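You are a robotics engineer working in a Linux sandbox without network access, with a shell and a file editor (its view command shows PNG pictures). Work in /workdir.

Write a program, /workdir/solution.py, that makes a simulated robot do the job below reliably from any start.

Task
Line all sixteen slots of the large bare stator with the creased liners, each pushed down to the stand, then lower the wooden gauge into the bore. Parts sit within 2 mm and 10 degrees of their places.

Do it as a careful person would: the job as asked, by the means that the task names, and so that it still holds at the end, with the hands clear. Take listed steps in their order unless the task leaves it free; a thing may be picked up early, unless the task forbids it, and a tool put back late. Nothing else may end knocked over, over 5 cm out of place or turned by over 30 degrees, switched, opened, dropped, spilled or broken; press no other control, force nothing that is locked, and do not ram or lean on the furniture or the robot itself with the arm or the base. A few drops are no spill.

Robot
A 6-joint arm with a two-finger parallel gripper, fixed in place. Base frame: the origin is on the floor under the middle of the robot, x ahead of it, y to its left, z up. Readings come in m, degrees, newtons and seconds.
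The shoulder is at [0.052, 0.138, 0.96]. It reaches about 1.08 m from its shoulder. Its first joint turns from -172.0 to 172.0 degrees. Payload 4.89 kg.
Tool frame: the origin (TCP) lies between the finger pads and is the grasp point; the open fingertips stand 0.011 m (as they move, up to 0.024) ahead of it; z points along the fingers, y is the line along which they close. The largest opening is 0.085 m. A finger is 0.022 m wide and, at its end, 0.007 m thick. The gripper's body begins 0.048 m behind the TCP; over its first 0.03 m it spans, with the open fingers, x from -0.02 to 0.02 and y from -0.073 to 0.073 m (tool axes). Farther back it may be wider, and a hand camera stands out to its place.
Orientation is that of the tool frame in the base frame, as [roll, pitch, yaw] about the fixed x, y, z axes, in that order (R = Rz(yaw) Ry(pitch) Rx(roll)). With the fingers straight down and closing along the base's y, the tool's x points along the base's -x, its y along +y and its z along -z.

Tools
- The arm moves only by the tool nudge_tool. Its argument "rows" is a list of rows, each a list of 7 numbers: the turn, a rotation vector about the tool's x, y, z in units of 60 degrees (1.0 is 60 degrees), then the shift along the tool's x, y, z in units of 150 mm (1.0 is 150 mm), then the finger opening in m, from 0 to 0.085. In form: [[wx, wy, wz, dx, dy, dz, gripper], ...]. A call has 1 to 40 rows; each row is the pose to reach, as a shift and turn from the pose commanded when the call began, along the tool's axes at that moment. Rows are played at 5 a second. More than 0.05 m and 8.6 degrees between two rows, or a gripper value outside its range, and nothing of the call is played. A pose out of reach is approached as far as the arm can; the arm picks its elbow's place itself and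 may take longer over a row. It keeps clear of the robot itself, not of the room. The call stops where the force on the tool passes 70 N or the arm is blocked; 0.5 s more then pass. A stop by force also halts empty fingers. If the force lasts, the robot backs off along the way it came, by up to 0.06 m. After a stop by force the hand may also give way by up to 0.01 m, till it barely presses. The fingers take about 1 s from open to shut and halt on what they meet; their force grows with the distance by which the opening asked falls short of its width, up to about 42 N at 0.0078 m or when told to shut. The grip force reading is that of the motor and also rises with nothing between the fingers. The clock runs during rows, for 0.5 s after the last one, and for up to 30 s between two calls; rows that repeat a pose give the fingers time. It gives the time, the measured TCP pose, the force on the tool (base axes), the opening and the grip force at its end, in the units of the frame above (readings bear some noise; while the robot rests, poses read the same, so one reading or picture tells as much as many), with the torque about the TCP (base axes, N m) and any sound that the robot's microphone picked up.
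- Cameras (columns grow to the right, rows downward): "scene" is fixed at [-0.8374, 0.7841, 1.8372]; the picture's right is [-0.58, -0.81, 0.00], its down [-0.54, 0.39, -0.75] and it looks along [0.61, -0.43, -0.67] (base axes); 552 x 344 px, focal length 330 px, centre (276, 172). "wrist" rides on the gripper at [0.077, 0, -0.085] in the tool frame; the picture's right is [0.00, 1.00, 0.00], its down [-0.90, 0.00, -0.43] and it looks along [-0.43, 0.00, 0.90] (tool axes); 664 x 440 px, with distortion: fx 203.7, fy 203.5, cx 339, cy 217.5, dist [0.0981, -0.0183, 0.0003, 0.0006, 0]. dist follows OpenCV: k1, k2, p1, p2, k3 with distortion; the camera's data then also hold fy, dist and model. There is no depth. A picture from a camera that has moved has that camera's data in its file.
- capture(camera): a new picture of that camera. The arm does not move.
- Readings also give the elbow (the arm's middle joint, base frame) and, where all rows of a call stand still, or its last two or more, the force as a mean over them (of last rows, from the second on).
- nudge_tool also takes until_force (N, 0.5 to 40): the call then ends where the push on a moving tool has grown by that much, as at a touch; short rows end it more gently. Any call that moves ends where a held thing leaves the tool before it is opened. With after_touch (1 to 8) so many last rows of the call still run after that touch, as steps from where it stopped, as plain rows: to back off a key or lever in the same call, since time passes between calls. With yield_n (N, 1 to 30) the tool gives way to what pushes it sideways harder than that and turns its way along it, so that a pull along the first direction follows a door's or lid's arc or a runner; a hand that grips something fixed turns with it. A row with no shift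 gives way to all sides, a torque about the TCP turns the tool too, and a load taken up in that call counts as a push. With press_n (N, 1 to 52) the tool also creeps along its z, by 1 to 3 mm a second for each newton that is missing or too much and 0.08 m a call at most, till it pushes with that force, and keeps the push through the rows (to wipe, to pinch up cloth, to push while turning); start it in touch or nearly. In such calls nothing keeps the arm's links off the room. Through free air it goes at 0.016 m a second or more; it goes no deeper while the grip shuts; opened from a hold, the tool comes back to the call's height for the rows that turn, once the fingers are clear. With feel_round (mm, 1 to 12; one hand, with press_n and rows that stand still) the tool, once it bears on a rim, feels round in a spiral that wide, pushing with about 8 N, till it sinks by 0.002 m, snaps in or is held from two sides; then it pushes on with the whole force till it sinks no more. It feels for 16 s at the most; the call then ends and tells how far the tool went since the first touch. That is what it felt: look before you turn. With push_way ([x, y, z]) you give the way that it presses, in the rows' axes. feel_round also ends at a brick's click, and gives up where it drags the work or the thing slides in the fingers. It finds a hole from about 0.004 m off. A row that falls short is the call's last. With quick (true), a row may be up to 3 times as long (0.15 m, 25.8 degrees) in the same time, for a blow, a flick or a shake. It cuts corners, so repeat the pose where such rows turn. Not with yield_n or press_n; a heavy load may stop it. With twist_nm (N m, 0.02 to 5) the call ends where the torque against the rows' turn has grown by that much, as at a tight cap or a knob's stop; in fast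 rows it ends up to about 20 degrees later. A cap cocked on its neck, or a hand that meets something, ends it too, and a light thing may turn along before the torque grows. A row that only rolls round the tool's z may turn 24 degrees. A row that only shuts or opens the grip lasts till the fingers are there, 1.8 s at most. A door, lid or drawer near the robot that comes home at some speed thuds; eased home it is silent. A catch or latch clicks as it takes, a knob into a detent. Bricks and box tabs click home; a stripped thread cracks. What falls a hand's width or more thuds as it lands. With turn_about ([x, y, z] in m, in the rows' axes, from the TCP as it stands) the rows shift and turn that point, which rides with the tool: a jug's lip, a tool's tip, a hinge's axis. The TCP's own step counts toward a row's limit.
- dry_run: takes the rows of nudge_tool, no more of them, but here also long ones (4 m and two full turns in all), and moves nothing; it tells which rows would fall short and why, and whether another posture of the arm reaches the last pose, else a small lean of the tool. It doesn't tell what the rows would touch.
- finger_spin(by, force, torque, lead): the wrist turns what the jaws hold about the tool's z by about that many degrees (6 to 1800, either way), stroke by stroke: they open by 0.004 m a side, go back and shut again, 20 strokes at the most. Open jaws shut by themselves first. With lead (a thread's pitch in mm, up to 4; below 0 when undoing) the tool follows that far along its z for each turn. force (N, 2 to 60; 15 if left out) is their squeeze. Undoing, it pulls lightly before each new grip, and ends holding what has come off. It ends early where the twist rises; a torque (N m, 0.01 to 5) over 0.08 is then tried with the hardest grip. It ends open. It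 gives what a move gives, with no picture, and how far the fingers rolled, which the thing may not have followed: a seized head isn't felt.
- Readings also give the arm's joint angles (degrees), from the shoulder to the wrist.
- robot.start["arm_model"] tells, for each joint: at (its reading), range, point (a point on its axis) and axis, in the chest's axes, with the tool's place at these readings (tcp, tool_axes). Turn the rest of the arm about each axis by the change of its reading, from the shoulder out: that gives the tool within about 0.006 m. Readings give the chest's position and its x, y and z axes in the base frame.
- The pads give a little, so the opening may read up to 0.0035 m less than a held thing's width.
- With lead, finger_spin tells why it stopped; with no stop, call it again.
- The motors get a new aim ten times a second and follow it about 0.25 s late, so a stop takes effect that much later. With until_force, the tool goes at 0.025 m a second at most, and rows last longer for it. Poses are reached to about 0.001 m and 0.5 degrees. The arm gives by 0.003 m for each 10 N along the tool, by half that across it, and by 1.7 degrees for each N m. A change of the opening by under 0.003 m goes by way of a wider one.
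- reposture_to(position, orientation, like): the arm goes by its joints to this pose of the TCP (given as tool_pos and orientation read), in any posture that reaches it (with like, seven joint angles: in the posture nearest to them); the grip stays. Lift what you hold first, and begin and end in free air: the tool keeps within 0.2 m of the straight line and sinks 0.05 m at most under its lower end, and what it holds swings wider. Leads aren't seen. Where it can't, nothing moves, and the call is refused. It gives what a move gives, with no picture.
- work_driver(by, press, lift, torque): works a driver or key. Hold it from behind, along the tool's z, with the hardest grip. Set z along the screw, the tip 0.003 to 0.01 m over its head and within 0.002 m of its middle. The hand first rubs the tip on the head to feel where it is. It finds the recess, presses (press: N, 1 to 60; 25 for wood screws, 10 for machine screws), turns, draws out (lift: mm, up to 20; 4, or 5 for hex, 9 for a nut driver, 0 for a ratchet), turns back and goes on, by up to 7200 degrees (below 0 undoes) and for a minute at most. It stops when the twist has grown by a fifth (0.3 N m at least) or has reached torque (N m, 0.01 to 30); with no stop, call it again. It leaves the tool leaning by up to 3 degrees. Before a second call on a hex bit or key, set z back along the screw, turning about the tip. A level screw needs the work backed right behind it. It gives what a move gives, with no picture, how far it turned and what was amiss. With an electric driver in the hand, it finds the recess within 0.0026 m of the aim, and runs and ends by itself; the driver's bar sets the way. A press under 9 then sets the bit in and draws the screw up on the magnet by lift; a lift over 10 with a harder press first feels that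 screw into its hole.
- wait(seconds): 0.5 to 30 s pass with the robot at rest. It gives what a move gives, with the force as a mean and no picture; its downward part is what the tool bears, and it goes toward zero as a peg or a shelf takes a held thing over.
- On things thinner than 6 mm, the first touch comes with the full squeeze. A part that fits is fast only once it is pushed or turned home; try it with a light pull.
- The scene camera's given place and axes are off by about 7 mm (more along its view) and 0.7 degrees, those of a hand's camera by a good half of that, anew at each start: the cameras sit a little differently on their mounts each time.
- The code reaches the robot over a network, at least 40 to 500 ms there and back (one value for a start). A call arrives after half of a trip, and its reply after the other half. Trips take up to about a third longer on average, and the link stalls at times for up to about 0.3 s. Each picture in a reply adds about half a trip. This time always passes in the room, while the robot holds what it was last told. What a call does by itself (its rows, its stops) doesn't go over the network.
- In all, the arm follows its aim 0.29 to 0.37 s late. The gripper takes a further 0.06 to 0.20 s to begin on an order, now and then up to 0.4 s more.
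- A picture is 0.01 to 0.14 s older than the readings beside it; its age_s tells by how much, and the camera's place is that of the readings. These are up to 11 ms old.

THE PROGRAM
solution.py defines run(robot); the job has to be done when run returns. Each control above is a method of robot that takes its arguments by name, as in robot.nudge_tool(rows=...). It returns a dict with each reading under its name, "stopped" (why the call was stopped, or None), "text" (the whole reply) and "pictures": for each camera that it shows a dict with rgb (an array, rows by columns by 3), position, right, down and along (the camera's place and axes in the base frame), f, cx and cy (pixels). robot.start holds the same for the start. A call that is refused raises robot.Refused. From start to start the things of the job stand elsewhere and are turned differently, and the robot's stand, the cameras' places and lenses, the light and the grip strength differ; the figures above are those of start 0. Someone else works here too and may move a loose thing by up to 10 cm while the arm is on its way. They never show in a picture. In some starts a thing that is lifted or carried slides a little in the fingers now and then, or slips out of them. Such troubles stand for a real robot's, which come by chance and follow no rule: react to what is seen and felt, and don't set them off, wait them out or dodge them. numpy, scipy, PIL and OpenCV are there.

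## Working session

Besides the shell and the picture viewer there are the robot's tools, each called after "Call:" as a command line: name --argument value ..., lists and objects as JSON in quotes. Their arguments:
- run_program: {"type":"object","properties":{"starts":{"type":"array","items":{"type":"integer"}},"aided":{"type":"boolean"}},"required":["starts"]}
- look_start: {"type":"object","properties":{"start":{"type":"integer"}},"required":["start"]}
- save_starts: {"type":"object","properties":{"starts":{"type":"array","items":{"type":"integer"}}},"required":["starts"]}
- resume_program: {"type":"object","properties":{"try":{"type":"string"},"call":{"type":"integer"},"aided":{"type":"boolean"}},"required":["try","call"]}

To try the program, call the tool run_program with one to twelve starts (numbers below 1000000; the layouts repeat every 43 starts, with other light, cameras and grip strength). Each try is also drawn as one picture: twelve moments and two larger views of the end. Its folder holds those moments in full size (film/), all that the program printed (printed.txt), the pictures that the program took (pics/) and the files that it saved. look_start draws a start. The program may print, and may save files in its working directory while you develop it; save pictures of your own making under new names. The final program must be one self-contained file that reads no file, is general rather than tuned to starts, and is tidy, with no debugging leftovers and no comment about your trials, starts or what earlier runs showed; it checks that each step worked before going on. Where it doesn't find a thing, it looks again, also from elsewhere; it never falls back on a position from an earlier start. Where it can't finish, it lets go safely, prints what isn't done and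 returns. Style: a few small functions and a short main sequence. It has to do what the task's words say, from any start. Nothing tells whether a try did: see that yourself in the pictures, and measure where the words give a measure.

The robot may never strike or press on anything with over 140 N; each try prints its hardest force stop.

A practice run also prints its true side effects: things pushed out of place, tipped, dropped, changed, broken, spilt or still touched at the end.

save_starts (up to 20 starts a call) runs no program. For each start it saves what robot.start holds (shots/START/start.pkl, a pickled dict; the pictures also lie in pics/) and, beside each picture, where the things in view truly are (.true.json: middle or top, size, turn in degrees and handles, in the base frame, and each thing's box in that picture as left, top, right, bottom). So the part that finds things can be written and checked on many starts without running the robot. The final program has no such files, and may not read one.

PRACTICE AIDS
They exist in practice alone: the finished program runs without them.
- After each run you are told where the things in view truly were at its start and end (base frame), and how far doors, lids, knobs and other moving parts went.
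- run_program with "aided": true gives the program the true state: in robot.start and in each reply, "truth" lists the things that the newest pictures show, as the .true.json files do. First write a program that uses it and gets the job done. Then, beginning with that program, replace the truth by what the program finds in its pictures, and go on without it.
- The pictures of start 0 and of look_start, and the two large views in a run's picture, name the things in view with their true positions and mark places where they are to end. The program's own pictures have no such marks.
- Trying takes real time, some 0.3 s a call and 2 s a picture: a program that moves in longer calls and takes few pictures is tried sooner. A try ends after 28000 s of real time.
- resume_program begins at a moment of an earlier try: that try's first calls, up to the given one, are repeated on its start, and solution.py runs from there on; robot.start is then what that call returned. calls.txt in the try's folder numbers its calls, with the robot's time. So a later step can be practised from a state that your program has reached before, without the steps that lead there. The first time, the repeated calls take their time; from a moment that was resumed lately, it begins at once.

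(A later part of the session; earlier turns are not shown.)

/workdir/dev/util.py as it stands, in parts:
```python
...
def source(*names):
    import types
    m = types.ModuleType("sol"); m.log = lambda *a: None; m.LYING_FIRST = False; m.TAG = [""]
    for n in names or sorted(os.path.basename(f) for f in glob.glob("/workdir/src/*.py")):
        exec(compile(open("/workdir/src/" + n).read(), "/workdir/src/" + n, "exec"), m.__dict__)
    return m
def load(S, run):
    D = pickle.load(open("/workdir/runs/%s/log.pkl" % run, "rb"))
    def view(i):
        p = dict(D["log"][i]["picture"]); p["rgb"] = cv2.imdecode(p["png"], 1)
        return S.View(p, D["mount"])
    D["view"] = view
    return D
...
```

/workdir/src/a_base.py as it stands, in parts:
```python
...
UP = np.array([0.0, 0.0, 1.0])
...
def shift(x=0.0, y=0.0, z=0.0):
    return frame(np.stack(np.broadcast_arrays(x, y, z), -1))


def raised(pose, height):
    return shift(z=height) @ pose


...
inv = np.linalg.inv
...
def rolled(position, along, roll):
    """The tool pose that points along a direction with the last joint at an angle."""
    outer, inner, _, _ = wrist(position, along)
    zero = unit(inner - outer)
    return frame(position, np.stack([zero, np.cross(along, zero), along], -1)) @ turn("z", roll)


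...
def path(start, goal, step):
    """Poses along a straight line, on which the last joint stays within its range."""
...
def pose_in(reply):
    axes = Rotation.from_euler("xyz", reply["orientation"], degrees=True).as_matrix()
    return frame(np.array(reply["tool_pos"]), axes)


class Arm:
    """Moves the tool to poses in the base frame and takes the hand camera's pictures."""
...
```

```bash
cd /workdir && cat src/e_bench.py src/f_plan.py; cat dev/util.py dev/hand2.py dev/short.sh
```

```text
# ---------------------------------------------------------------- room for the hand

def block(x, y, z, step):
    """A grid of points, in mm, that fills a box and its mirror image across the grip."""
    points = grid(*[np.linspace(a, b, int(np.ceil((b - a) / step)) + 1) for a, b in (x, y, z)]) * MM
    return np.r_[points, points * [1, -1, 1]]


TIP = 0.024
SLACK = 4 * MM
FINGERS = np.r_[block((-11, 11), (0.1, 11.5), (6, 24), 4), block((-11, 11), (0.1, 17.5), (-13, 6), 6),
                block((-20, 20), (0.1, 36), (-32, -13.5), 10)]
HOUSING = np.r_[block((-20, 20), (0, 73), (-78, -40), 15), block((-38, 38), (0, 38), (-200, -75), 20),
                block((45, 100), (0, 24), (-115, -72), 12)]
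JOINT = np.array([[*xy, z] for radius, z in ((0.06, -0.02), (0.04, -0.06)) for xy in arc(radius, 0, 2 * np.pi, 16)])


def drawn_back(width):
    """The fingers swing on links, so their tips draw back as they open."""
    return 0.057 - np.sqrt(0.057 ** 2 - (width / 2 - 0.006) ** 2)


def hand_points(tools, widths):
    """Points of the fingers, a little wider than what they grip, and of the rest, a little lower than it is."""
    widths = np.broadcast_to(widths, len(tools))[:, None, None]
    fingers = FINGERS + widths / 2 * np.sign(FINGERS) * [0, 1, 0] - drawn_back(widths) * UP
    outer, inner, side, _ = wrist(tools[:, :3, 3], tools[:, :3, 2])
    joints = [centre[:, None] + JOINT for centre in (outer, inner, inner - 0.134 * side)]
    return np.hstack([apply(tools, fingers), np.hstack([apply(tools, HOUSING), *joints]) - 6 * MM * UP])


class Bench:
    """What a survey shows: loose liners, lined slots and the height of everything else."""

    def __init__(self, views, stator):
        self.views, self.stator, self.level = views, stator, stator[2, 3] - STATOR_HEIGHT
        self.slots, self.rises = stator @ SEATED, slot_rises(views, stator)
        points, pale = surface_points(views, self.level)
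        self.liners = find_liners(views, points, pale, stator, self.inserted())
        for liner in self.liners + self.inserted():
            points = points[distance_to(liner, points) > 4 * MM]
        self.relief = Relief(stator[:3, 3], points)
        self.fill_gaps()

    def fill_gaps(self):
        """Small gaps are as high as their edges; what was not seen at the back is taken to rise steeply."""
        heights = self.relief.heights
        gap, nearest = ndimage.distance_transform_edt(heights == 0, CELL, return_indices=True)
        heights = np.where(heights < self.level + 7 * MM, self.level, heights)[tuple(nearest)]
        places = self.relief.corner + np.moveaxis(np.indices(gap.shape), 0, -1) * CELL
        behind = (places - self.stator[:2, 3]) @ self.stator[:2, 0] > 0.14
        self.solid = gap < 0.015
        self.relief.heights = np.float32(np.where(behind, heights + 3 * gap, np.where(self.solid, heights, self.level)))

    @property
    def empty(self):
        return np.isnan(self.rises)

    def inserted(self):
        return list(raised(self.slots, self.rises)[~self.empty])

    def heights(self, without=None, hopeful=False):
        """The relief with the liners. Stereo fattens things a little; hopeful takes that off."""
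        heights = self.relief.heights.copy()
        if hopeful:
            heights = cv2.erode(heights, disc(0.008)) - 3 * MM
            heights[heights < self.level + 8 * MM] = self.level
        for liner in self.liners + self.inserted():
            if liner is not without:
                body = np.float32(apply(liner, LINER_BODY))
                np.maximum.at(heights, self.relief.cells(body), body[:, 2])
        return heights

    def room(self, tools, widths, without=None):
        """For each tool pose, 0 where it does not fit, 1 where it may, up to 5 where it is 6 mm from everything."""
        room, heights = np.zeros(len(tools), int), self.heights(without)
        margins = [self.heights(without, True)] + [cv2.dilate(heights, disc(width)) for width in (0, 0.004, 0.008, 0.012)]
        usable = np.flatnonzero(in_reach(tools) & in_reach(raised(tools, 0.06)))
        for first in range(0, len(usable), 500):
            part = usable[first:first + 500]
            points = hand_points(tools[part], np.broadcast_to(widths, len(tools))[part])
            cells = self.relief.cells(points)
            room[part] = sum((points[..., 2] > margin[cells] + 0.5 * MM).all(1) for margin in margins)
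        return room

    def free_spots(self):
        """Places on the bare bench, well inside its edges, the roomiest in front of the stator first."""
        spots = apply(self.stator, grid(np.arange(-0.24, 0.1, 0.015), np.arange(-0.3, 0.3, 0.015), [-STATOR_HEIGHT]))
        clear, inside = (ndimage.distance_transform_edt(mask, CELL)[self.relief.cells(spots)]
                         for mask in (self.heights() < self.level + MM, self.solid))
        away = np.linalg.norm(spots - apply(self.stator, np.array([[-0.17, 0, -STATOR_HEIGHT]])), axis=1)
        order = np.argsort(0.1 * away - np.minimum(clear, 0.055))
        return spots[order[((clear > 0.018) & (inside > 0.06))[order]]][:25]

    def viewpoint(self, point, height, roll, ahead=0.0):
        """A pose with room for the open hand from which the camera looks down on a point."""
        tools = np.array([over(point, height + higher, np.clip(roll + more * DEG, -2.8, 2.8), ahead=ahead)
                          for higher in (0, 0.02, 0.05, 0.1) for more in (0, 60, -60, 120, -120)])
        return tools[self.room(raised(tools, -0.008), OPEN).argmax()]


def survey(arm, stator):
    """Three zigzag rows of pictures over the bench; each survey is placed a little differently."""
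    views, jitter = [], RNG.uniform(-0.02, 0.02, 2)
    TAG[0] = "survey"
    for x, roll, way in ((-0.31, 0, 1), (-0.14, 0, -1), (0.05, 165 * DEG, 1)):
        for k, y in enumerate(np.linspace(-0.31, 0.31, 15)[::way]):
            place = apply(stator, np.array([[*(jitter + [x + 0.028 * (k % 2 - 0.5), y]), 0]]))[0]
            arm.move(over(place, 0.105, roll), OPEN)
            views.append(arm.look())
    TAG[0] = ""
    return views


def travel(arm, bench, goal, opening=None, load=np.zeros((0, 3))):
    """Rise, cross over as low as is safe and come down to a pose. A load is given as points."""
    ceiling = np.maximum(cv2.dilate(bench.heights(), disc(0.03)), bench.level + 0.066) + 0.012
    for height in np.arange(0.84, 1.0, 0.01):
        ends = [raised(pose, max(0, height - pose[2, 3])) for pose in (arm.aim, goal)]
        ends = [pose if in_reach(pose) else pulled_in(pose) for pose in ends]
        tools = np.r_[ends[:1], path(*ends, 0.02)]
        points = np.concatenate([hand_points(tools, max(arm.opening, opening or 0)), apply(tools, load)], 1)
        if (points[..., 2] > ceiling[bench.relief.cells(points)]).all():
            break
    for pose, width in ((ends[0], None), (ends[1], opening), (goal, opening)):
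        if not np.allclose(pose, arm.aim, atol=2 * MM) and not arm.move(pose, width):
            log("  blocked", pose, arm.pose)
            raise Lost("the arm did not get where it should")


# ---------------------------------------------------------------- choosing grips

Pick = namedtuple("Pick", "cost liner grip width")


def across_pads(grips):
    """Where the middle of a liner lies between the pads, and how wide it is there."""
    across = apply(grips, np.c_[SECTION, np.zeros(len(SECTION))])[..., 1]
    return (across.max(-1) + across.min(-1)) / 2, np.ptp(across, axis=-1) + 0.7 * MM


def side_grips(step, pitches, holds, depths):
    """Grips on the walls: the liner's pose in the tool's frame, its width there and a cost.

    The first value of each list is the one preferred. Pads that close at a slant to the
    walls would turn the liner, so such grips cost more.
    """
    spin, pitch, hold, depth, aside = grid(np.arange(0, 360, step), pitches, holds, depths, [0, -0.005, 0.005]).T
    grips = inv(shift(z=HALF_LENGTH - hold) @ turn("z", spin * DEG) @ DOWN @ shift(aside)
                @ turn("y", pitch * DEG) @ shift(z=depth - TIP))
    middles, widths = across_pads(grips)
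    slant = np.interp(np.abs((spin + 90) % 180 - 90), [0, 10, 15, 35, 45, 60, 75], [1.5, 1.5, 5, 5, 1, 0.3, 0])
    costs = slant + abs(pitch - pitches[0]) / 12 + 100 * abs(hold - holds[0]) + 300 * (abs(depth - depths[0]) + abs(aside))
    return shift(y=-middles) @ grips, widths, costs


def end_grips():
    """Grips on both ends, for a liner that lies close beside something."""
    spin, depth, aside = grid(np.arange(0, 360, 10), [0.005, 0.002, 0], np.arange(-0.008, 0.009, 0.002)).T
    tools = turn("z", spin * DEG) @ turn("x", np.pi / 2) @ shift(aside, 0, depth - TIP + drawn_back(2 * HALF_LENGTH))
    return inv(tools), np.full(len(tools), 2 * HALF_LENGTH), 1.5 + 100 * abs(aside) - 300 * depth


FROM_ABOVE = side_grips(15, [0, -12, 12, -24, 24], [0.015, 0.011], [0])
FROM_ASIDE = side_grips(10, [68, 76, 60, 50, 38], [0.012, 0.007], [0.002, -0.001, 0.006])
ANYHOW = [np.concatenate(both) for both in zip(side_grips(10, [90, 75, 105], [0.025, 0.014, 0.004], [0.005, 0.002]),
                                               end_grips())]
HEADINGS = turn("z", np.arange(0, 360, 15) * DEG)
STANDING = raised(HEADINGS, HALF_LENGTH)
LYING = np.concatenate([raised(HEADINGS, 0.0065) @ turn("y", np.pi / 2) @ turn("z", side * DEG) for side in (90, -90)])


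def ranked_picks(bench, liner, family):
    """The grips of a family that fit on a liner where it is, at either end, the best first."""
    picks = []
    for pose in (liner, liner @ DOWN):
        tools = pose @ inv(family[0])
        sensible = (tools[:, 2, 2] < -0.64) & (np.abs(tools[:, 2, 1]) < 0.45) & (pose[2, 2] > -0.3)
        tools, grips, widths, costs = (each[sensible] for each in (tools, *family))
        costs = (costs + np.array([np.inf, 9, 5, 2.5, 1, 0])[bench.room(tools, widths, without=liner)]
                 + 2 * (1 + tools[:, 2, 2]) + 8 * np.abs(tools[:, 2, 1]) + 0.1 * np.abs(roll_of(tools)))
        picks += [Pick(cost + RNG.uniform(0, 0.2), pose, *hold) for cost, *hold in zip(costs, grips, widths) if cost < np.inf]
    return sorted(picks, key=lambda pick: pick.cost)


def choose_slot(bench, grip):
    """The farthest empty slot that a liner held like this can reach."""
    tools = bench.slots @ inv(grip)
    usable = bench.empty & in_reach(raised(tools, 0.02)) & in_reach(raised(tools, 0.07))
    distances = np.linalg.norm(bench.slots[:, :3, 3] - SHOULDER, axis=1)
    return int((distances * usable).argmax()) if usable.any() else None


def choose_spot(bench, grip, width, attitudes):
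    """A pose in which a held liner can be put on the bench with the wrist at ease."""
    poses = (frame(bench.free_spots())[:, None] @ attitudes).reshape(-1, 4, 4)
    tools = raised(poses, 2 * MM) @ inv(grip)
    room = bench.room(tools, width + 0.01)
    twist = np.abs((wrist(tools[:, :3, 3], tools[:, :3, 2])[2] * tools[:, :3, 2]).sum(-1))
    costs = (np.arange(len(poses)) / len(attitudes) / 25 + twist ** 2 + 0.1 * np.abs(roll_of(tools))
             + 3 * tools[:, 2, 2] - room)
    return poses[np.where(room > 2, costs, np.inf).argmin()] if (room > 2).any() else None


def plan(bench, liner):
    """The best pick for a liner, and how to put it down for another grip if it cannot go into a slot."""
    picks = ranked_picks(bench, liner, FROM_ABOVE)
    direct = [pick for pick in picks[:60] if choose_slot(bench, pick.grip) is not None]
    options = [(pick, None) for pick in direct[:1]]
    for detour, family, attitudes in ((3, FROM_ABOVE, STANDING), (3, FROM_ASIDE, STANDING), (6, ANYHOW, LYING)):
        if all(pick.cost > detour for pick, _ in options):
            picks = (pick for pick in ranked_picks(bench, liner, family)[:12]
                     if choose_spot(bench, pick.grip, pick.width, attitudes) is not None)
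            options += [(pick._replace(cost=pick.cost + detour), attitudes) for pick in islice(picks, 1)]
    return min(options, key=lambda option: option[0].cost, default=None)


def next_job(bench):
    """Standing liners come first, the farthest of them while all slots are open to it."""
    jobs = []
    for liner in sorted(bench.liners, key=lambda pose: (is_upright(pose) if LYING_FIRST else not is_upright(pose), -np.linalg.norm(pose[:3, 3] - SHOULDER))):
        jobs += [(*job, liner) for job in [plan(bench, liner)] if job]
        if jobs and jobs[-1][0].cost < (7 if LYING_FIRST else 4):
            return jobs[-1]
    return min(jobs, key=lambda job: job[0].cost, default=None)


import sys, os, pickle, time, glob
os.environ["OMP_NUM_THREADS"] = "1"
import numpy as np, cv2
np.set_printoptions(precision=2, suppress=True, linewidth=220)
def source(*names):
    import types
    m = types.ModuleType("sol"); m.log = lambda *a: None; m.LYING_FIRST = False; m.TAG = [""]
    for n in names or sorted(os.path.basename(f) for f in glob.glob("/workdir/src/*.py")):
        exec(compile(open("/workdir/src/" + n).read(), "/workdir/src/" + n, "exec"), m.__dict__)
    return m
def load(S, run):
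    D = pickle.load(open("/workdir/runs/%s/log.pkl" % run, "rb"))
    def view(i):
        p = dict(D["log"][i]["picture"]); p["rgb"] = cv2.imdecode(p["png"], 1)
        return S.View(p, D["mount"])
    D["view"] = view
    return D
def truth(D, idx=None):
    seen = {}
    for i, l in enumerate(D["log"]):
        if idx is not None and i not in idx: continue
        for t in l["truth"] or []:
            if not any(k["name"] == t["name"] and np.linalg.norm(np.subtract(k["centre"], t["centre"])) < 0.004 for k in seen.values()): seen[len(seen)] = t
    return list(seen.values())
def sheet(ims, n, path="/tmp/a.png"):
    ims = list(ims)
    while len(ims) % n: ims.append(ims[0] * 0)
    cv2.imwrite(path, np.vstack([np.hstack(ims[i:i + n]) for i in range(0, len(ims), n)]))
from util import *
import re
S=source(); D=load(S,sys.argv[1])
plan=None
for line in open('/workdir/runs/%s/log.txt'%sys.argv[1]):
    if ' job ' in line:
        xs=[np.array(m.split(),float) for m in re.findall(r' x\[([^\]]*)\]',line)]
        plan=np.degrees(np.arctan2(xs[0][1],xs[0][0])-np.arctan2(xs[1][1],xs[1][0])); print('--- planned',round((plan+180)%360-180))
    if 'in hand' in line and 'gauge' not in line:
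        i=int(line.split()[1][1:])-1
        l=D['log'][i]; tool=S.pose_in(l['last'])
        ts=[t for t in l['truth'] if 'liner' in t['name']]
        t=min(ts,key=lambda t:np.linalg.norm(np.array(t['centre'])-S.apply(tool,np.array([[0,0,0.035]]))[0]))
        yaw=(t['yaw']-np.degrees(np.arctan2(tool[1,0],tool[0,0]))+180)%360-180
        print(i,'rel',S.apply(S.inv(tool),np.array([t['centre']]))[0]*1000,'yaw %.0f'%yaw,'tilt',t.get('tilt'),l['last']['gripper_width'],l['last']['gripper_force'])
# condensed log
grep -v "calibrate\|LINED" runs/$1/log.txt | sed 's/ z\[0\. 0\. 1\.\]//; s/  */ /g' | cut -c1-${2:-175}
```

```bash
cd /workdir && grep -n "insert\|LOST\|SURVEY\|pick\|in hand" runs/015_start21/log.txt | sed 's/  */ /g' | cut -c1-200 | head -120
```

```text
12:c114 p56 SURVEY 16 0
15:c121 p58 pick [0.11 0.56 0.47] width 19.400 19.338 33.800
16:c125 p59 in hand 0.595 [-0.36 0.02 0. ] [-0.95 1.78 1.7 ] w 19.400 <[ 4.2 0.1 32.4] z[-0.44 -0.01 -0.9 ] x[-0.26 -0.96 0.14]>
17:c127 p59 insert 0 [ 0.85 0.04 -0.01] 17.429 [0.000 0.900 0.600]
18:c129 p60 in hand 0.606 [ 0.95 -0.02 -0.1 ] [-0.22 0.38 0.21] w 19.400 <[ 4.8 -0.2 31.4] z[-0.44 -0.02 -0.9 ] x[-0.26 -0.95 0.15]>
19:c131 p60 insert 0 [-0.56 -0.4 -2.41] 16.629 [-0.200 1.100 -0.400]
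20:c133 p61 in hand 0.615 [2.66 0.3 1.18] [-0.03 -1. 0.39] w 19.400 <[ 5.7 0.1 29.6] z[-0.43 -0.02 -0.9 ] x[-0.27 -0.95 0.15]>
21:c135 p61 insert 1.300 [-1.31 -1.47 -1.34] 15.003 [-0.200 1.100 -0.300]
22:c137 p62 in hand 0.608 [1.16 0.36 1.21] [ 0.11 -0.55 0.8 ] w 19.400 <[ 6. 0.1 29.2] z[-0.42 -0.02 -0.91] x[-0.28 -0.95 0.15]>
23:c139 p62 insert -1.300 [1.19 1.63 2.3 ] 15.991 [0.500 0.300 0.000]
24:c141 p63 in hand 0.620 [-0.65 0.16 -0.08] [ 0.04 0.51 -0.01] w 19.400 <[ 5.8 -0.1 29.8] z[-0.43 -0.02 -0.91] x[-0.28 -0.95 0.15]>
25:c143 p63 insert 2.600 [-1.36 -1.56 -1.32] 14.694 [-1.700 1.200 0.400]
26:c145 p64 in hand 0.607 [0.9 0.47 0.33] [ 0.04 -0.47 0.04] w 19.400 <[ 6. 0.3 29. ] z[-0.42 -0.02 -0.91] x[-0.28 -0.95 0.15]>
27:c147 p64 insert -2.600 [0.74 1.77 2.48] 16.391 [0.300 0.600 1.300]
28:c149 p65 in hand 0.628 [-0.17 0.29 0.1 ] [-0.03 0.09 -0.31] w 19.400 <[ 6. 0.1 29.4] z[-0.42 -0.02 -0.91] x[-0.28 -0.95 0.15]>
29:c152 p66 in hand 0.584 [-2.82 -0.96 3.98] [ 0.95 1.76 -0.68] w 19.400 <[ 3.7 -1.4 33.2] z[-0.45 -0. -0.89] x[-0.27 -0.95 0.13]>
34:c168 p70 pick [-0.8 1.22 1.32] width 19.400 19.338 34.300
35:c172 p71 in hand 0.578 [-0.69 0.46 2.16] [-0.99 1.47 -2.31] w 19.400 <[ 0.5 0.5 34.8] z[-0.03 -0.02 -1. ] x[ 0.3 -0.96 0.01]>
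36:c174 p71 insert 0 [ -0.57 0.26 -20.98] 22.000 [-1.200 -2.300 2.100]
41:c186 p73 pick [-0.28 -0.73 0.85] width 19.700 19.500 33.400
42:c190 p74 in hand 0.525 [-0.71 0.44 2.7 ] [ 0.4 1.32 -1.75] w 19.700 <[-0. 0.3 35.7] z[-0.02 0.01 -1. ] x[-0.03 1. 0.01]>
43:c192 p74 insert 0 [ -0.21 -0.62 -22.38] 22.000 [-1.500 1.900 0.700]
48:c204 p76 pick [-0.84 -0.02 1.65] width 19.600 19.500 33.500
49:c208 p77 in hand 0.537 [-1.05 0.24 0.97] [0.19 1.14 2.94] w 19.600 <[ 0.2 0.2 33.2] z[-0.02 0. -1. ] x[0.05 1. 0. ]>
50:c210 p77 insert 0 [ -0.36 -0.8 -20.05] 21.962 [1.800 -3.000 3.000]
55:c222 p79 pick [-0.61 -0.58 1.12] width 19.100 18.752 33.400
56:c226 p80 in hand 0.590 [-0.08 0.22 0.25] [ 0.14 2.25 -0.11] w 19.100 <[ 1.2 0.1 32.9] z[-0.04 0. -1. ] x[-0.5 -0.87 0.02]>
57:c228 p80 insert 0 [ -0.45 -0.08 -17.37] 21.454 [-0.100 0.600 -2.600]
62:c240 p82 pick [-0.87 0.32 0.73] width 19.500 19.338 34.000
63:c244 p83 in hand 0.533 [0.14 0.47 0.81] [0.06 1.08 1.18] w 19.500 <[ 1.2 0.2 34.1] z[-0.01 0. -1. ] x[-0.28 -0.96 0. ]>
64:c246 p83 insert 0 [-0.67 -0.63 -8.02] 22.000 [1.800 -2.100 0.600]
65:c248 p84 in hand 0.522 [6.19 1.2 0.37] [ 0.78 0.44 -0.06] w 19.500 <[ 7.4 0.8 25.4] z[-0.02 0.01 -1. ] x[-0.28 -0.96 -0.01]>
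66:c249 p84 insert 0 [ 0.7 -0.32 10.96] 14.117 [-0.600 0.500 0.700]
67:c251 p85 in hand 0.532 [-7.1 0. -0.1] [-0.6 3.06 -2.64] w 19.500 <[ 1.6 -0. 34.9] z[-0.08 0. -1. ] x[-0.24 -0.97 0.01]>
68:c253 p85 insert 1.300 [-0.21 -0.87 -4.34] 22.000 [-0.300 -0.300 -2.500]
69:c255 p86 in hand 0.509 [3.34 0.39 1.39] [ 0.31 -0.94 1.99] w 19.500 <[ 4.3 0.1 31. ] z[-0.06 0.01 -1. ] x[-0.27 -0.96 0.01]>
70:c257 p86 insert -1.300 [0.02 1.5 5.3 ] 19.591 [-0.100 0.300 0.900]
71:c259 p87 in hand 0.532 [-3.74 0.03 0.12] [-0.2 1. -2.17] w 19.500 <[ 1.1 -0.1 35.3] z[-0.08 0.01 -1. ] x[-0.23 -0.97 0.01]>
72:c261 p87 insert 2.600 [-0.39 -2.78 1.26] 22.000 [-0.100 -0.100 -0.300]
73:c263 p88 in hand 0.531 [-0.82 -0.02 0.09] [-0.27 0.49 -2.36] w 19.500 <[ 0.5 -0.1 35.8] z[-0.09 0. -1. ] x[-0.19 -0.98 0.02]>
74:c265 p88 insert -2.600 [0.58 3.1 0.58] 22.000 [0.300 0.200 0.600]
75:c267 p89 in hand 0.531 [ 0.76 -0.22 0.09] [-0.21 0.09 -0.26] w 19.500 <[ 1.3 -0.3 35.3] z[-0.09 -0. -1. ] x[-0.19 -0.98 0.02]>
76:c270 p90 in hand 0.571 [ 0.02 -0.18 -0.11] [ 0.15 -0.24 -0.41] w 19.500 <[ 1.2 -0.4 35.2] z[-0.08 0. -1. ] x[-0.18 -0.98 0.01]>
81:c285 p94 pick [-0.45 -0.15 1.41] width 19.500 19.338 33.800
82:c289 p95 in hand 0.526 [ 0.08 0.06 -0.43] [-0.17 1.45 -1.93] w 19.500 <[ 1. -0.1 32. ] z[-0.03 -0. -1. ] x[-0.23 -0.97 0.01]>
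83:c291 p95 insert 0 [-0.24 -1.47 -0.11] 20.776 [1.000 0.500 -0.600]
84:c293 p96 in hand 0.515 [0.41 0.27 0.17] [0.13 0.09 0.83] w 19.500 <[ 1.4 0. 31.1] z[-0.03 0. -1. ] x[-0.24 -0.97 0.01]>
85:c295 p96 insert 0 [0.04 1.04 0.52] 19.821 [-0.300 0.000 -0.700]
86:c297 p97 in hand 0.521 [0.46 0.33 0.19] [ 0.18 -0.1 0.51] w 19.500 <[ 1.8 0. 30.8] z[-0.03 0. -1. ] x[-0.25 -0.97 0. ]>
87:c299 p97 insert 1.300 [-0.46 -0.5 -3.21] 19.497 [-0.900 -0.500 0.300]
88:c301 p98 in hand 0.507 [3.38 1.14 0.09] [ 0.85 -1.74 -0.88] w 19.500 <[ 4.7 0.7 26.8] z[ 0.01 0.02 -1. ] x[-0.24 -0.97 -0.02]>
89:c303 p98 insert -1.300 [0.76 1.23 5.53] 15.445 [0.100 -0.200 0.500]
90:c305 p99 in hand 0.511 [-3.62 -0.12 -0.12] [-0.39 1.55 1.44] w 19.500 <[ 1.5 -0.2 31. ] z[-0.02 0.01 -1. ] x[-0.26 -0.97 -0.01]>
91:c307 p99 insert 2.600 [-0.84 -3.04 1.08] 19.641 [0.400 -0.400 0.200]
92:c309 p100 in hand 0.562 [-0.31 1.4 0.06] [ 0.01 0.03 -0.81] w 19.500 <[ 1.2 1.2 31.2] z[-0.02 0.01 -1. ] x[-0.25 -0.97 -0.01]>
93:c311 p100 insert -2.600 [0.65 1.62 0.82] 19.911 [1.100 0.500 0.100]
94:c313 p101 in hand 0.506 [ 0.27 0.04 -0.08] [-0.37 0.33 0.1 ] w 19.500 <[ 1.6 -0.1 30.9] z[-0.03 0.01 -1. ] x[-0.25 -0.97 0. ]>
95:c316 p102 in hand 0.552 [-1.96 -0.84 1.88] [ 0.32 -0.24 4.38] w 19.500 <[-0.5 -1.1 32.8] z[-0.02 0.01 -1. ] x[-0.32 -0.95 -0. ]>
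100:c332 p106 pick [-0.23 -0.21 0.17] width 20.100 19.500 33.500
101:c336 p107 in hand 0.498 [ 1.84 0.05 -1.65] [-0.02 0.36 -0.89] w 20.100 <[ 2. 0. 32.1] z[-0. 0. -1.] x[ 0.02 -1. -0. ]>
102:c338 p107 insert 0 [-0.26 -2.46 -6.01] 21.051 [2.800 2.000 0.000]
103:c340 p108 in hand 0.489 [ 7.21 0.32 -0.01] [-0.17 -3.14 6.03] w 20.100 <[ 8.7 0.3 25.1] z[ 0.05 -0. -1. ] x[-0.09 -1. -0. ]>
104:c341 p108 insert 0 [-0.31 0.22 12.55] 13.054 [-0.200 0.600 -0.100]
105:c343 p109 in hand 0.505 [-2.66 -0.19 0.04] [-0.58 -3.35 -1.29] w 20.100 <[ 4.1 -0. 37.3] z[ 0.11 -0.01 -0.99] x[-0.07 -1. 0. ]>
106:c345 p109 insert 1.300 [-0.79 -1.66 -0.96] 22.000 [0.200 0.300 1.000]
107:c347 p110 in hand 0.516 [ 1.15 -0.17 0.27] [-0.3 -0.4 0.57] w 20.100 <[ 5.3 -0.1 35.5] z[ 0.12 -0.02 -0.99] x[-0.08 -1. 0.01]>
108:c349 p110 insert -1.300 [0.05 0.89 2.71] 22.000 [-0.500 -0.900 0.700]
109:c351 p111 in hand 0.521 [-1.1 0.08 -0.04] [ 0.04 0.43 -0.45] w 20.100 <[ 4.2 0. 37.3] z[ 0.11 -0.02 -0.99] x[-0.07 -1. 0.01]>
110:c353 p111 insert 2.600 [ 0.17 -2.16 -0.38] 22.000 [0.200 1.000 0.200]
111:c355 p112 in hand 0.513 [1.06 0.19 0.06] [-0.14 -0.2 1.08] w 20.100 <[ 5.3 0.2 35.7] z[ 0.12 -0.02 -0.99] x[-0.09 -1. 0.01]>
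112:c357 p112 insert -2.600 [0.24 1.59 2.47] 22.000 [-0.200 -0.800 1.300]
113:c359 p113 in hand 0.515 [-1.2 0.22 -0.04] [ 0.03 0.22 -0.78] w 20.100 <[ 4. 0.1 37.4] z[ 0.11 -0.02 -0.99] x[-0.07 -1. 0.01]>
114:c363 p114 in hand 0.562 [-0.69 -0.33 2.55] [ 0.11 -1.08 -1.91] w 20.100 <[ 2.9 -0.4 40. ] z[ 0.13 -0.02 -0.99] x[-0.04 -1. 0.01]>
119:c378 p118 pick [ 0.42 -0.29 0.62] width 19.600 19.338 34.500
120:c382 p119 in hand 0.518 [-1.2 -0.34 2.01] [-1.1 2.69 1.26] w 19.600 <[-0.7 -0.2 35.4] z[-0.05 -0.02 -1. ] x[-0.28 -0.96 0.03]>
121:c384 p119 insert 0 [-0.72 -0.22 -2.66] 22.000 [-0.300 -0.400 -0.100]
122:c386 p120 in hand 0.534 [2.76 0.08 0.56] [-0.6 -0.72 1.82] w 19.600 <[ 1.7 0. 32.3] z[-0.03 -0.03 -1. ] x[-0.31 -0.95 0.04]>
123:c388 p120 insert 0 [-0.88 -0.95 -4.97] 20.613 [2.400 -1.700 -2.200]
124:c390 p121 in hand 0.525 [ 2.67 -0.15 1.55] [-0.71 -1.16 1.81] w 19.600 <[ 3.9 -0.2 27.9] z[-0.01 -0.04 -1. ] x[-0.34 -0.94 0.04]>
125:c392 p121 insert 1.300 [-0.16 -0.36 5.61] 16.289 [-0.300 -0.100 1.600]
126:c394 p122 in hand 0.556 [-4.22 0.09 1.2 ] [-0.64 1.14 0.42] w 19.600 <[ 0.1 0.1 33.7] z[-0.03 -0.05 -1. ] x[-0.34 -0.94 0.06]>
127:c396 p122 insert -1.300 [ 0.77 0.88 -0.46] 21.704 [-0.200 0.100 -0.200]
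128:c398 p123 in hand 0.549 [0.58 0.41 1.4 ] [-0.31 0.1 1. ] w 19.600 <[ 0.6 0.3 33.6] z[-0.04 -0.06 -1. ] x[-0.36 -0.93 0.07]>
129:c400 p123 insert 2.600 [-0.57 -2.25 0.52] 21.423 [-0.100 -0.300 1.300]
130:c402 p124 in hand 0.572 [-0.89 0.42 1.09] [-0.11 0.57 -0.4 ] w 19.600 <[-0.1 0.3 34.3] z[-0.05 -0.06 -1. ] x[-0.35 -0.93 0.07]>
131:c404 p124 insert -2.600 [ 0.46 3.06 -0.44] 22.000 [0.700 -0.400 0.300]
132:c406 p125 in hand 0.558 [0.79 0.51 1.31] [ 0.01 -0.41 0.42] w 19.600 <[ 0.5 0.3 34. ] z[-0.04 -0.06 -1. ] x[-0.36 -0.93 0.07]>
133:c409 p126 in hand 0.555 [-3.57 -0.48 3.78] [ 2.15 0.98 -2.61] w 19.600 <[-2.7 -1.4 37.8] z[-0.06 -0.02 -1. ] x[-0.32 -0.95 0.04]>
138:c424 p130 pick [-1.49 0.26 0.99] width 19.600 19.500 33.900
139:c428 p131 in hand 0.487 [-0.91 -0.15 2.88] [-0.24 1.43 0.44] w 19.600 <[ 0.9 -0.1 35.8] z[-0.02 -0. -1. ] x[-0.01 -1. 0. ]>
140:c430 p131 insert 0 [ 0.09 -0.18 -21.43] 22.000 [2.100 1.000 1.100]
145:c442 p133 pick [ 0.01 -1.64 2.23] width 20.200 19.500 33.600
146:c447 p134 in hand 0.497 [-1.98 0.59 3.17] [-0.05 2.04 -1.01] w 19.300 <[-1.4 0.6 34.8] z[-0.04 0. -1. ] x[-0.02 1. 0. ]>
147:c449 p134 insert 0 [ -0.01 -0.27 -21.92] 22.000 [-0.600 -1.100 1.700]
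152:c461 p136 pick [-0.53 -0.13 1.24] width 19.700 19.500 34.100
153:c466 p137 in hand 0.480 [-2.95 -0.75 4.53] [-0.03 2.49 1.32] w 19.700 <[-1.5 -0.8 38.3] z[-0.04 -0. -1. ] x[-0.02 -1. 0. ]>
154:c468 p137 insert 0 [ 0.94 0.74 -16.28] 22.000 [-1.100 -1.700 0.200]
159:c480 p139 pick [-0.37 -0.23 1.36] width 19.600 19.500 33.600
160:c485 p140 in hand 0.484 [-1.68 0.4 3.24] [0.49 1.53 0.15] w 19.600 <[-1. 0.3 35.8] z[-0.02 0.01 -1. ] x[0.01 1. 0.01]>
161:c487 p140 insert 0 [ -0.08 -0.66 -20.99] 22.000 [0.300 -0.700 2.400]
166:c499 p142 pick [-0.59 -1.37 0.17] width 19.500 19.338 33.900
167:c503 p143 in hand 0.474 [ 0.77 -0.21 0.62] [ 0.23 0.61 -1.13] w 19.500 <[ 1.6 -0.1 34.3] z[-0.01 0.01 -1. ] x[0.24 0.97 0. ]>
168:c505 p143 insert 0 [-0.81 0.46 2.99] 22.000 [0.200 0.000 -0.300]
169:c507 p144 in hand 0.486 [-1.24 -0.1 -0.26] [ 0.06 0.59 -0.52] w 19.500 <[ 0.6 0.1 36. ] z[-0.02 0.01 -1. ] x[0.23 0.97 0. ]>
170:c509 p144 insert 0 [ 0.32 0.59 -22.2 ] 22.000 [-0.800 -1.300 0.800]
175:c521 p146 pick [ 0.59 -0.67 0.95] width 19.600 19.500 33.700
176:c525 p147 in hand 0.491 [0.71 0.32 0.42] [ 0.36 0.71 -0.06] w 19.600 <[ 0.4 0.2 33.4] z[-0.01 0.01 -1. ] x[-0.01 -1. -0. ]>
177:c527 p147 insert 0 [ -0.05 -1.17 -21.53] 22.000 [-3.900 -0.300 1.100]
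182:c539 p149 pick [-0.01 0.89 1.1 ] width 19.400 19.338 33.800
183:c543 p150 in hand 0.471 [-0.05 0.53 0.63] [ 0.29 1.21 -0.47] w 19.400 <[ 0.3 0.2 33.4] z[-0.02 0.01 -1. ] x[ 0.27 -0.96 -0.01]>
184:c545 p150 insert 0 [ 0.39 -0.97 -21.98] 22.000 [1.800 1.900 0.300]
189:c557 p152 pick [ 0.63 -0.75 1.09] width 19.400 19.338 33.800
190:c562 p153 in hand 0.506 [ 0.76 -0.16 0.3 ] [-0.48 1.12 4.51] w 19.400 <[ 0.5 0.2 33.2] z[-0.02 -0.01 -1. ] x[-0.18 0.98 -0. ]>
191:c564 p153 insert 0 [-0.21 -0.48 2.12] 21.923 [0.600 -0.200 0.500]
192:c566 p154 in hand 0.522 [-0.71 -0.07 0.08] [-0.07 0.18 0.97] w 19.400 <[-0.1 0.1 34.4] z[-0.02 -0.01 -1. ] x[-0.17 0.99 -0. ]>
193:c568 p154 insert 0 [-0.03 0.88 -3.26] 22.000 [0.300 0.400 0.600]
194:c570 p155 in hand 0.516 [2.01 0.12 1.51] [-0.09 0.18 -0.52] w 19.400 <[ 1.9 0.3 31.7] z[-0.03 -0.01 -1. ] x[-0.17 0.98 -0. ]>
195:c572 p155 insert 1.300 [0.11 0.42 3.63] 20.271 [-0.700 -0.500 0.100]
196:c574 p156 in hand 0.536 [-2.32 0.16 0.15] [-0.25 0.58 0.12] w 19.400 <[-0.2 0.4 34.5] z[-0.04 -0.01 -1. ] x[-0.17 0.98 -0.01]>
197:c576 p156 insert -1.300 [ 0.4 -0.53 0.8 ] 22.000 [0.700 0.300 0.100]
```

```bash
cd /workdir/dev && python3 hand2.py 015_start21 | head -100; python3 - <<'E'
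from util import *
S=source(); D=load(S,'015_start21')
print(D['stator'], D['mount'])
for t in D['log'][0]['truth']: print(t)
E
```

```text
--- planned 105
58 rel [ 4.72 -0.28 32.05] yaw 100 tilt 0 0.0194 34.0
59 rel [ 5.   -0.27 31.32] yaw 100 tilt 2 0.0194 33.9
60 rel [ 5.28  0.05 31.91] yaw 100 tilt 3 0.0194 33.7
61 rel [ 4.87 -0.32 31.2 ] yaw 100 tilt 1 0.0194 33.4
62 rel [ 5.4  -0.38 31.1 ] yaw 101 tilt 1 0.0194 34.0
63 rel [ 5.34 -0.2  31.36] yaw 101 tilt 1 0.0194 33.8
64 rel [ 5.11 -0.46 31.52] yaw 100 tilt 1 0.0194 33.2
65 rel [ 5.8  -0.02 31.71] yaw 100 tilt 1 0.0194 33.9
--- planned 75
70 rel [ 0.95  0.38 33.8 ] yaw 74 tilt 1 0.0194 33.4
--- planned -90
73 rel [ 0.14 -0.14 35.2 ] yaw -91 tilt 0 0.0197 34.2
--- planned -90
76 rel [ 1.14  0.48 32.01] yaw -88 tilt 1 0.0196 33.9
--- planned 120
79 rel [ 1.48 -0.23 33.  ] yaw 121 tilt 0 0.0191 33.9
--- planned 105
82 rel [ 0.32  0.4  36.1 ] yaw 108 tilt 0 0.0195 34.1
83 rel [ 0.58  0.4  35.79] yaw 107 tilt 2 0.0195 34.0
84 rel [ 1.41  0.28 35.89] yaw 107 tilt 3 0.0195 33.3
85 rel [ 1.22 -0.1  35.62] yaw 107 tilt 1 0.0195 34.1
86 rel [ 1.1   0.16 36.41] yaw 108 tilt 1 0.0195 33.7
87 rel [ 0.64  0.23 36.16] yaw 107 tilt 1 0.0195 33.4
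88 rel [ 1.65 -0.48 36.31] yaw 107 tilt 2 0.0195 34.5
89 rel [ 0.73 -0.44 35.97] yaw 108 tilt 1 0.0195 33.8
--- planned 105
94 rel [ 1.27  0.28 31.7 ] yaw 109 tilt 0 0.0195 33.8
95 rel [ 1.32 -0.09 31.47] yaw 110 tilt 2 0.0195 33.7
96 rel [ 0.84 -0.26 31.69] yaw 110 tilt 2 0.0195 33.9
97 rel [ 0.9   0.05 31.49] yaw 109 tilt 2 0.0195 33.2
98 rel [ 1.24 -0.08 31.41] yaw 109 tilt 1 0.0195 33.5
99 rel [ 1.52  0.31 31.38] yaw 109 tilt 2 0.0195 33.4
100 rel [ 1.44  0.5  31.78] yaw 109 tilt 2 0.0195 34.3
101 rel [ 1.04  0.02 31.48] yaw 110 tilt 2 0.0195 33.8
--- planned 90
106 rel [-1.05 -0.51 37.29] yaw 88 tilt 0 0.0201 34.1
107 rel [-0.13  0.01 36.9 ] yaw 88 tilt 2 0.0201 34.0
108 rel [-0.37 -0.66 37.04] yaw 88 tilt 6 0.0201 33.1
109 rel [-0.   -0.29 36.73] yaw 88 tilt 9 0.0201 33.0
110 rel [-0.04 -0.43 36.87] yaw 88 tilt 10 0.0201 33.8
111 rel [ 0.07  0.46 36.82] yaw 88 tilt 9 0.0201 33.6
112 rel [ 0.47 -0.11 36.82] yaw 88 tilt 10 0.0201 33.7
113 rel [-0.36  0.13 36.81] yaw 87 tilt 10 0.0201 34.2
--- planned 105
118 rel [ 1.13 -0.29 33.3 ] yaw 105 tilt 0 0.0196 33.5
119 rel [ 1.11  0.49 32.88] yaw 105 tilt 3 0.0196 33.8
120 rel [ 0.81  0.08 33.51] yaw 106 tilt 2 0.0196 33.3
121 rel [ 0.82  0.16 33.51] yaw 105 tilt 2 0.0196 33.8
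122 rel [ 0.86  0.24 33.42] yaw 105 tilt 3 0.0196 33.9
123 rel [ 0.48  0.17 32.94] yaw 105 tilt 3 0.0196 33.5
124 rel [ 1.21  0.17 33.53] yaw 105 tilt 4 0.0196 33.7
125 rel [ 0.44  0.02 33.77] yaw 105 tilt 4 0.0196 34.0
--- planned 90
130 rel [ 0.45  0.46 36.1 ] yaw 90 tilt 0 0.0196 34.3
--- planned -90
133 rel [-0.16  0.88 33.8 ] yaw -91 tilt 1 0.0193 34.1
--- planned 90
136 rel [ 0.33  0.02 35.  ] yaw 91 tilt 0 0.0197 33.9
--- planned -90
139 rel [-0.11 -0.6  34.6 ] yaw -91 tilt 0 0.0196 34.1
--- planned -75
142 rel [ 0.16  0.12 37.4 ] yaw -74 tilt 0 0.0195 33.6
143 rel [-0.08  0.52 37.01] yaw -75 tilt 1 0.0195 34.2
--- planned 90
146 rel [-1.36  0.22 35.8 ] yaw 90 tilt 1 0.0196 33.3
--- planned 75
149 rel [-1.1   0.16 35.1 ] yaw 75 tilt 0 0.0194 33.6
--- planned -105
152 rel [-0.84 -0.43 34.5 ] yaw -106 tilt 0 0.0194 33.9
153 rel [-0.96  0.64 34.62] yaw -105 tilt 1 0.0194 33.8
154 rel [-0.83  0.33 35.44] yaw -105 tilt 1 0.0194 33.5
155 rel [-0.73  0.46 35.23] yaw -106 tilt 1 0.0194 34.0
156 rel [-1.07  0.49 35.16] yaw -106 tilt 2 0.0194 33.3
157 rel [-1.08 -0.12 35.35] yaw -106 tilt 1 0.0194 34.6
158 rel [-0.56 -0.13 34.95] yaw -106 tilt 2 0.0194 33.9
159 rel [-0.98 -0.03 35.05] yaw -105 tilt 2 0.0194 33.6
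--- planned -105
164 rel [-1.12  0.29 35.7 ] yaw -106 tilt 0 0.0197 34.2
165 rel [-0.6   0.5  36.22] yaw -105 tilt 1 0.0197 33.4
166 rel [-0.38 -0.13 36.14] yaw -105 tilt 2 0.0197 33.8
167 rel [-0.68  0.17 35.62] yaw -106 tilt 1 0.0197 33.6
168 rel [-0.43  0.82 35.31] yaw -105 tilt 2 0.0197 33.6
169 rel [-0.84  0.64 35.51] yaw -105 tilt 2 0.0197 33.5
170 rel [-1.09  0.64 35.49] yaw -105 tilt 2 0.0197 33.7
171 rel [-0.9   0.58 35.6 ] yaw -106 tilt 2 0.0197 34.4
--- planned -105
176 rel [ 1.66 -0.11 34.3 ] yaw -104 tilt 1 0.0194 33.7
177 rel [ 1.57  0.07 33.97] yaw -104 tilt 2 0.0194 34.0
--- planned -90
182 rel [ 0.04 -0.33 31.4 ] yaw -90 tilt 0 0.0195 33.6
183 rel [-0.18  0.59 30.94] yaw -91 tilt 3 0.0195 33.2
--- planned -75
186 rel [ 0.67  0.03 32.9 ] yaw -71 tilt 0 0.0197 33.5
187 rel [ 0.64  0.34 32.32] yaw -71 tilt 5 0.0197 33.8
188 rel [-0.34  0.64 32.8 ] yaw -71 tilt 0 0.0197 34.0
--- planned -153
191 rel [-12.57  -0.21  26.62] yaw -175 tilt 1 0.0138 33.8
--- planned -104
196 rel [-0.03  0.08 33.3 ] yaw -104 tilt 0 0.0196 33.7
[[ 0.71 -0.71  0.    0.41]
 [ 0.71  0.71  0.    0.75]
 [ 0.    0.    1.    0.8 ]
 [ 0.    0.    0.    1.  ]] [ 0.  0. -0.  0. -0.  0.]
{'name': 'creased slot liner', 'centre': [0.336, 0.845, 0.76], 'size': [0.02, 0.014, 0.05], 'yaw': 139.0, 'tilt': 65, 'foot_top_z': [0.74, 0.78]}
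{'name': 'creased slot liner', 'centre': [0.238, 0.886, 0.779], 'size': [0.02, 0.014, 0.05], 'yaw': -51.0, 'tilt': 0, 'foot_top_z': [0.754, 0.804]}
{'name': 'creased slot liner', 'centre': [0.186, 0.91, 0.75], 'size': [0.02, 0.014, 0.05], 'yaw': -44.0, 'tilt': 90, 'foot_top_z': [0.74, 0.76]}
{'name': 'creased slot liner', 'centre': [0.086, 0.796, 0.765], 'size': [0.02, 0.014, 0.05], 'yaw': 129.0, 'tilt': 0, 'foot_top_z': [0.74, 0.79]}
{'name': 'creased slot liner', 'centre': [0.104, 0.785, 0.746], 'size': [0.02, 0.014, 0.05], 'yaw': -37.0, 'tilt': 90, 'foot_top_z': [0.738, 0.755]}
{'name': 'creased slot liner', 'centre': [0.27, 0.599, 0.765], 'size': [0.02, 0.014, 0.05], 'yaw': 98.0, 'tilt': 0, 'foot_top_z': [0.74, 0.79]}
{'name': 'creased slot liner', 'centre': [0.319, 0.574, 0.765], 'size': [0.02, 0.014, 0.05], 'yaw': 1.0, 'tilt': 0, 'foot_top_z': [0.74, 0.79]}
{'name': 'creased slot liner', 'centre': [0.29, 0.657, 0.765], 'size': [0.02, 0.014, 0.05], 'yaw': -144.0, 'tilt': 0, 'foot_top_z': [0.74, 0.79]}
{'name': 'creased slot liner', 'centre': [0.19, 0.631, 0.765], 'size': [0.02, 0.014, 0.05], 'yaw': -164.0, 'tilt': 0, 'foot_top_z': [0.74, 0.79]}
{'name': 'creased slot liner', 'centre': [0.356, 0.489, 0.765], 'size': [0.02, 0.014, 0.05], 'yaw': 87.0, 'tilt': 0, 'foot_top_z': [0.74, 0.79]}
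{'name': 'creased slot liner', 'centre': [0.437, 0.89, 0.765], 'size': [0.02, 0.014, 0.05], 'yaw': -12.0, 'tilt': 0, 'foot_top_z': [0.74, 0.79]}
{'name': 'creased slot liner', 'centre': [0.362, 0.616, 0.765], 'size': [0.02, 0.014, 0.05], 'yaw': -81.0, 'tilt': 0, 'foot_top_z': [0.74, 0.79]}
{'name': 'creased slot liner', 'centre': [0.288, 0.544, 0.765], 'size': [0.02, 0.014, 0.05], 'yaw': -34.0, 'tilt': 0, 'foot_top_z': [0.74, 0.79]}
{'name': 'creased slot liner', 'centre': [0.511, 0.637, 0.779], 'size': [0.02, 0.014, 0.05], 'yaw': 172.0, 'tilt': 0, 'foot_top_z': [0.754, 0.804]}
{'name': 'creased slot liner', 'centre': [0.596, 0.56, 0.765], 'size': [0.02, 0.014, 0.05], 'yaw': -50.0, 'tilt': 0, 'foot_top_z': [0.74, 0.79]}
{'name': 'wooden bore gauge', 'centre': [0.628, 0.636, 0.777], 'size': [0.087, 0.087, 0.074], 'yaw': 124.0, 'tilt': 0, 'foot_top_z': [0.74, 0.814]}
```

```bash
cd /workdir && cat dev/build.sh dev/mk.py; cat > dev/exp1.py <<'E'
def run(robot):
    arm = Arm(robot)
    base = rolled(np.array([0.55, 0.2, 1.0]), -UP, 0.3)
    cmd = [arm.pose]
    def go(goal, n=1, rest=1, **k):
        poses = list(path(cmd[0], goal, 0.04 if n == 1 else n)); poses += poses[-1:] * rest
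        steps = inv(cmd[0]) @ np.array(poses)
        turns = Rotation.from_matrix(steps[:, :3, :3]).as_rotvec(degrees=True)
        r = robot.nudge_tool(rows=np.c_[turns / 60, steps[:, :3, 3] / 0.15, np.full(len(poses), 0.04)].tolist(), **k)
        cmd[0] = goal
        p = pose_in(r)
        return np.r_[(p - goal)[:3, 3] * 1000, Rotation.from_matrix((p @ inv(goal))[:3, :3]).as_rotvec(degrees=True)].round(2)
    np.set_printoptions(suppress=True, linewidth=200)
    print("first", go(base))
    for k in range(4): print("still", go(base))
    for k in range(3): print("wait", ((pose_in(robot.wait(seconds=1)) - base)[:3, 3] * 1000).round(2))
    for k in range(8): print("down1", go(raised(base, -0.001 * (k + 1))))
    for k in range(6): print("down5", go(raised(base, -0.01 - 0.005 * (k + 1))))
    for k in range(6): print("updown", go(raised(base, -0.02 * (k % 2))))
    for k in range(6): print("guard", go(raised(base, -0.025 - 0.005 * k), 0.002, until_force=5))
    for k in range(6): print("side.3", go(shift(0.0003 * k) @ raised(base, -0.05)))
    for k in range(4): print("rest5", go(raised(base, -0.02 * (k % 2)), rest=6))
E
cat src/a_base.py dev/exp1.py > solution.py
```

```text
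cd /workdir; cat src/*.py dev/logger.py > solution.py; python3 -c "import solution"
import sys, numpy as np
base=open('dev/base.py').read().replace('pose_of','pose_of_').replace('print("stopped", r["stopped"]); ','')
lf=open('dev/lfit.py').read().split("if __name__")[0].replace("sys.path.insert(0,'/workdir/dev')","")
head=open('dev/exp_head.py').read()%list(map(float,np.load('runs/008_start%s/cal.npy'%sys.argv[1])[:10]))
open('solution.py','w').write(base+lf+head+open(sys.argv[2]).read())
```

Call:
run_program --starts '[21]' --aided true

```text
start 21: the program ran to its end; ended at 66 s after 44 calls; force stops 0; side effects: none; picture: runs/016_start21/film.png
truly, at the start (base frame, m): creased slot liner middle [0.336, 0.845, 0.76], turned 139.0 degrees; creased slot liner middle [0.238, 0.886, 0.779], turned -51.0 degrees; creased slot liner middle [0.186, 0.91, 0.75], turned -44.0 degrees; creased slot liner middle [0.086, 0.796, 0.765], turned 129.0 degrees; creased slot liner middle [0.104, 0.785, 0.746], turned -37.0 degrees; creased slot liner middle [0.27, 0.599, 0.765], turned 98.0 degrees; creased slot liner middle [0.319, 0.574, 0.765], turned 1.0 degrees; creased slot liner middle [0.29, 0.657, 0.765], turned -144.0 degrees; creased slot liner middle [0.441, 0.408, 0.765], turned 159.0 degrees; creased slot liner middle [0.19, 0.631, 0.765], turned -164.0 degrees; creased slot liner middle [0.356, 0.489, 0.765], turned 87.0 degrees; creased slot liner middle [0.437, 0.89, 0.765], turned -12.0 degrees; creased slot liner middle [0.362, 0.616, 0.765], turned -81.0 degrees; creased slot liner middle [0.288, 0.544, 0.765], turned -34.0 degrees; creased slot liner middle [0.511, 0.637, 0.779], turned 172.0 degrees; creased slot liner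 middle [0.596, 0.56, 0.765], turned -50.0 degrees
truly, at the end (base frame, m): creased slot liner middle [0.336, 0.845, 0.76], turned 139.0 degrees; creased slot liner middle [0.238, 0.886, 0.779], turned -51.0 degrees; creased slot liner middle [0.186, 0.91, 0.75], turned -44.0 degrees; creased slot liner middle [0.086, 0.796, 0.765], turned 129.0 degrees; creased slot liner middle [0.104, 0.785, 0.746], turned -37.0 degrees; creased slot liner middle [0.27, 0.599, 0.765], turned 98.0 degrees; creased slot liner middle [0.319, 0.574, 0.765], turned 1.0 degrees; creased slot liner middle [0.29, 0.657, 0.765], turned -144.0 degrees; creased slot liner middle [0.441, 0.408, 0.765], turned 159.0 degrees; creased slot liner middle [0.19, 0.631, 0.765], turned -164.0 degrees; creased slot liner middle [0.356, 0.489, 0.765], turned 87.0 degrees; creased slot liner middle [0.437, 0.89, 0.765], turned -12.0 degrees; creased slot liner middle [0.362, 0.616, 0.765], turned -81.0 degrees; creased slot liner middle [0.288, 0.544, 0.765], turned -34.0 degrees; creased slot liner middle [0.511, 0.637, 0.779], turned 172.0 degrees; creased slot liner middle [0.596, 0.56, 0.765], turned -50.0 degrees
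first [ 1.1  -0.6  -0.5  -0.02 -0.1   0.05]
still [ 0.8  -0.4  -0.5  -0.02 -0.1   0.05]
still [ 0.8  -0.4  -0.5  -0.02 -0.1   0.05]
still [ 0.8  -0.4  -0.5  -0.02 -0.1   0.05]
still [ 0.8  -0.4  -0.5  -0.02 -0.1   0.05]
wait [ 0.8 -0.4 -0.5]
wait [ 0.8 -0.4 -0.5]
wait [ 0.8 -0.4 -0.5]
down1 [-0.3   0.2  -0.7  -0.02 -0.1   0.05]
down1 [-0.2   0.2   0.3  -0.02 -0.1   0.05]
down1 [ 0.    0.1   0.3  -0.02 -0.1   0.05]
down1 [-0.1   0.1   0.4  -0.02 -0.1   0.05]
down1 [-0.1   0.3   0.3  -0.02 -0.1   0.05]
down1 [-0.3   0.4   0.3  -0.02 -0.1   0.05]
down1 [-0.1   0.3  -0.7  -0.02 -0.1   0.05]
down1 [-0.1   0.4  -0.6  -0.02 -0.1   0.05]
down5 [-0.1   0.3  -0.8  -0.02 -0.1   0.05]
down5 [ 0.    0.4   0.1  -0.02 -0.1   0.05]
down5 [-0.3   0.2   0.2  -0.02 -0.1   0.05]
down5 [ 0.    0.3   0.1  -0.02 -0.1   0.05]
down5 [-0.7   1.    0.2  -0.02 -0.1   0.05]
down5 [-0.8   1.   -0.1  -0.02 -0.1   0.05]
updown [-0.1   0.5   0.   -0.03 -0.2   0.05]
updown [-0.1   0.5  -0.5  -0.02 -0.1   0.05]
updown [ 0.3  -0.1   0.1  -0.03 -0.2   0.05]
updown [ 0.4  -0.2  -0.2  -0.02 -0.1   0.05]
updown [ 0.2  -0.2   0.5  -0.03 -0.2   0.05]
updown [-0.6   0.6   0.2  -0.02 -0.1   0.05]
guard [-1.    0.8   0.5  -0.02 -0.1   0.05]
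guard [ 0.4   0.6   0.7  -0.02 -0.1   0.05]
guard [-0.1   0.   -0.3  -0.02 -0.1   0.05]
guard [-0.1   0.3  -0.5  -0.02 -0.1   0.05]
guard [ 0.    0.2   0.2  -0.02 -0.1   0.05]
guard [-0.2   0.2   0.   -0.02 -0.1   0.05]
side.3 [-0.2   0.2   0.   -0.02 -0.1   0.05]
side.3 [ 1.    0.2  -0.1  -0.02 -0.1   0.05]
side.3 [ 0.6   0.2  -0.1  -0.02 -0.1   0.05]
side.3 [-0.4   0.9   0.2  -0.02 -0.1   0.05]
side.3 [ 0.    0.2   0.   -0.02 -0.1   0.05]
side.3 [ 0.4   0.9   0.3  -0.02 -0.1   0.05]
rest5 [-0.8  -0.2   0.4  -0.02 -0.1   0.05]
rest5 [ 0.5  -0.2   0.2  -0.02 -0.1   0.05]
rest5 [ 0.9   0.6  -0.4  -0.02 -0.1   0.05]
rest5 [-0.8   0.5   0.6  -0.02 -0.1   0.05]
```

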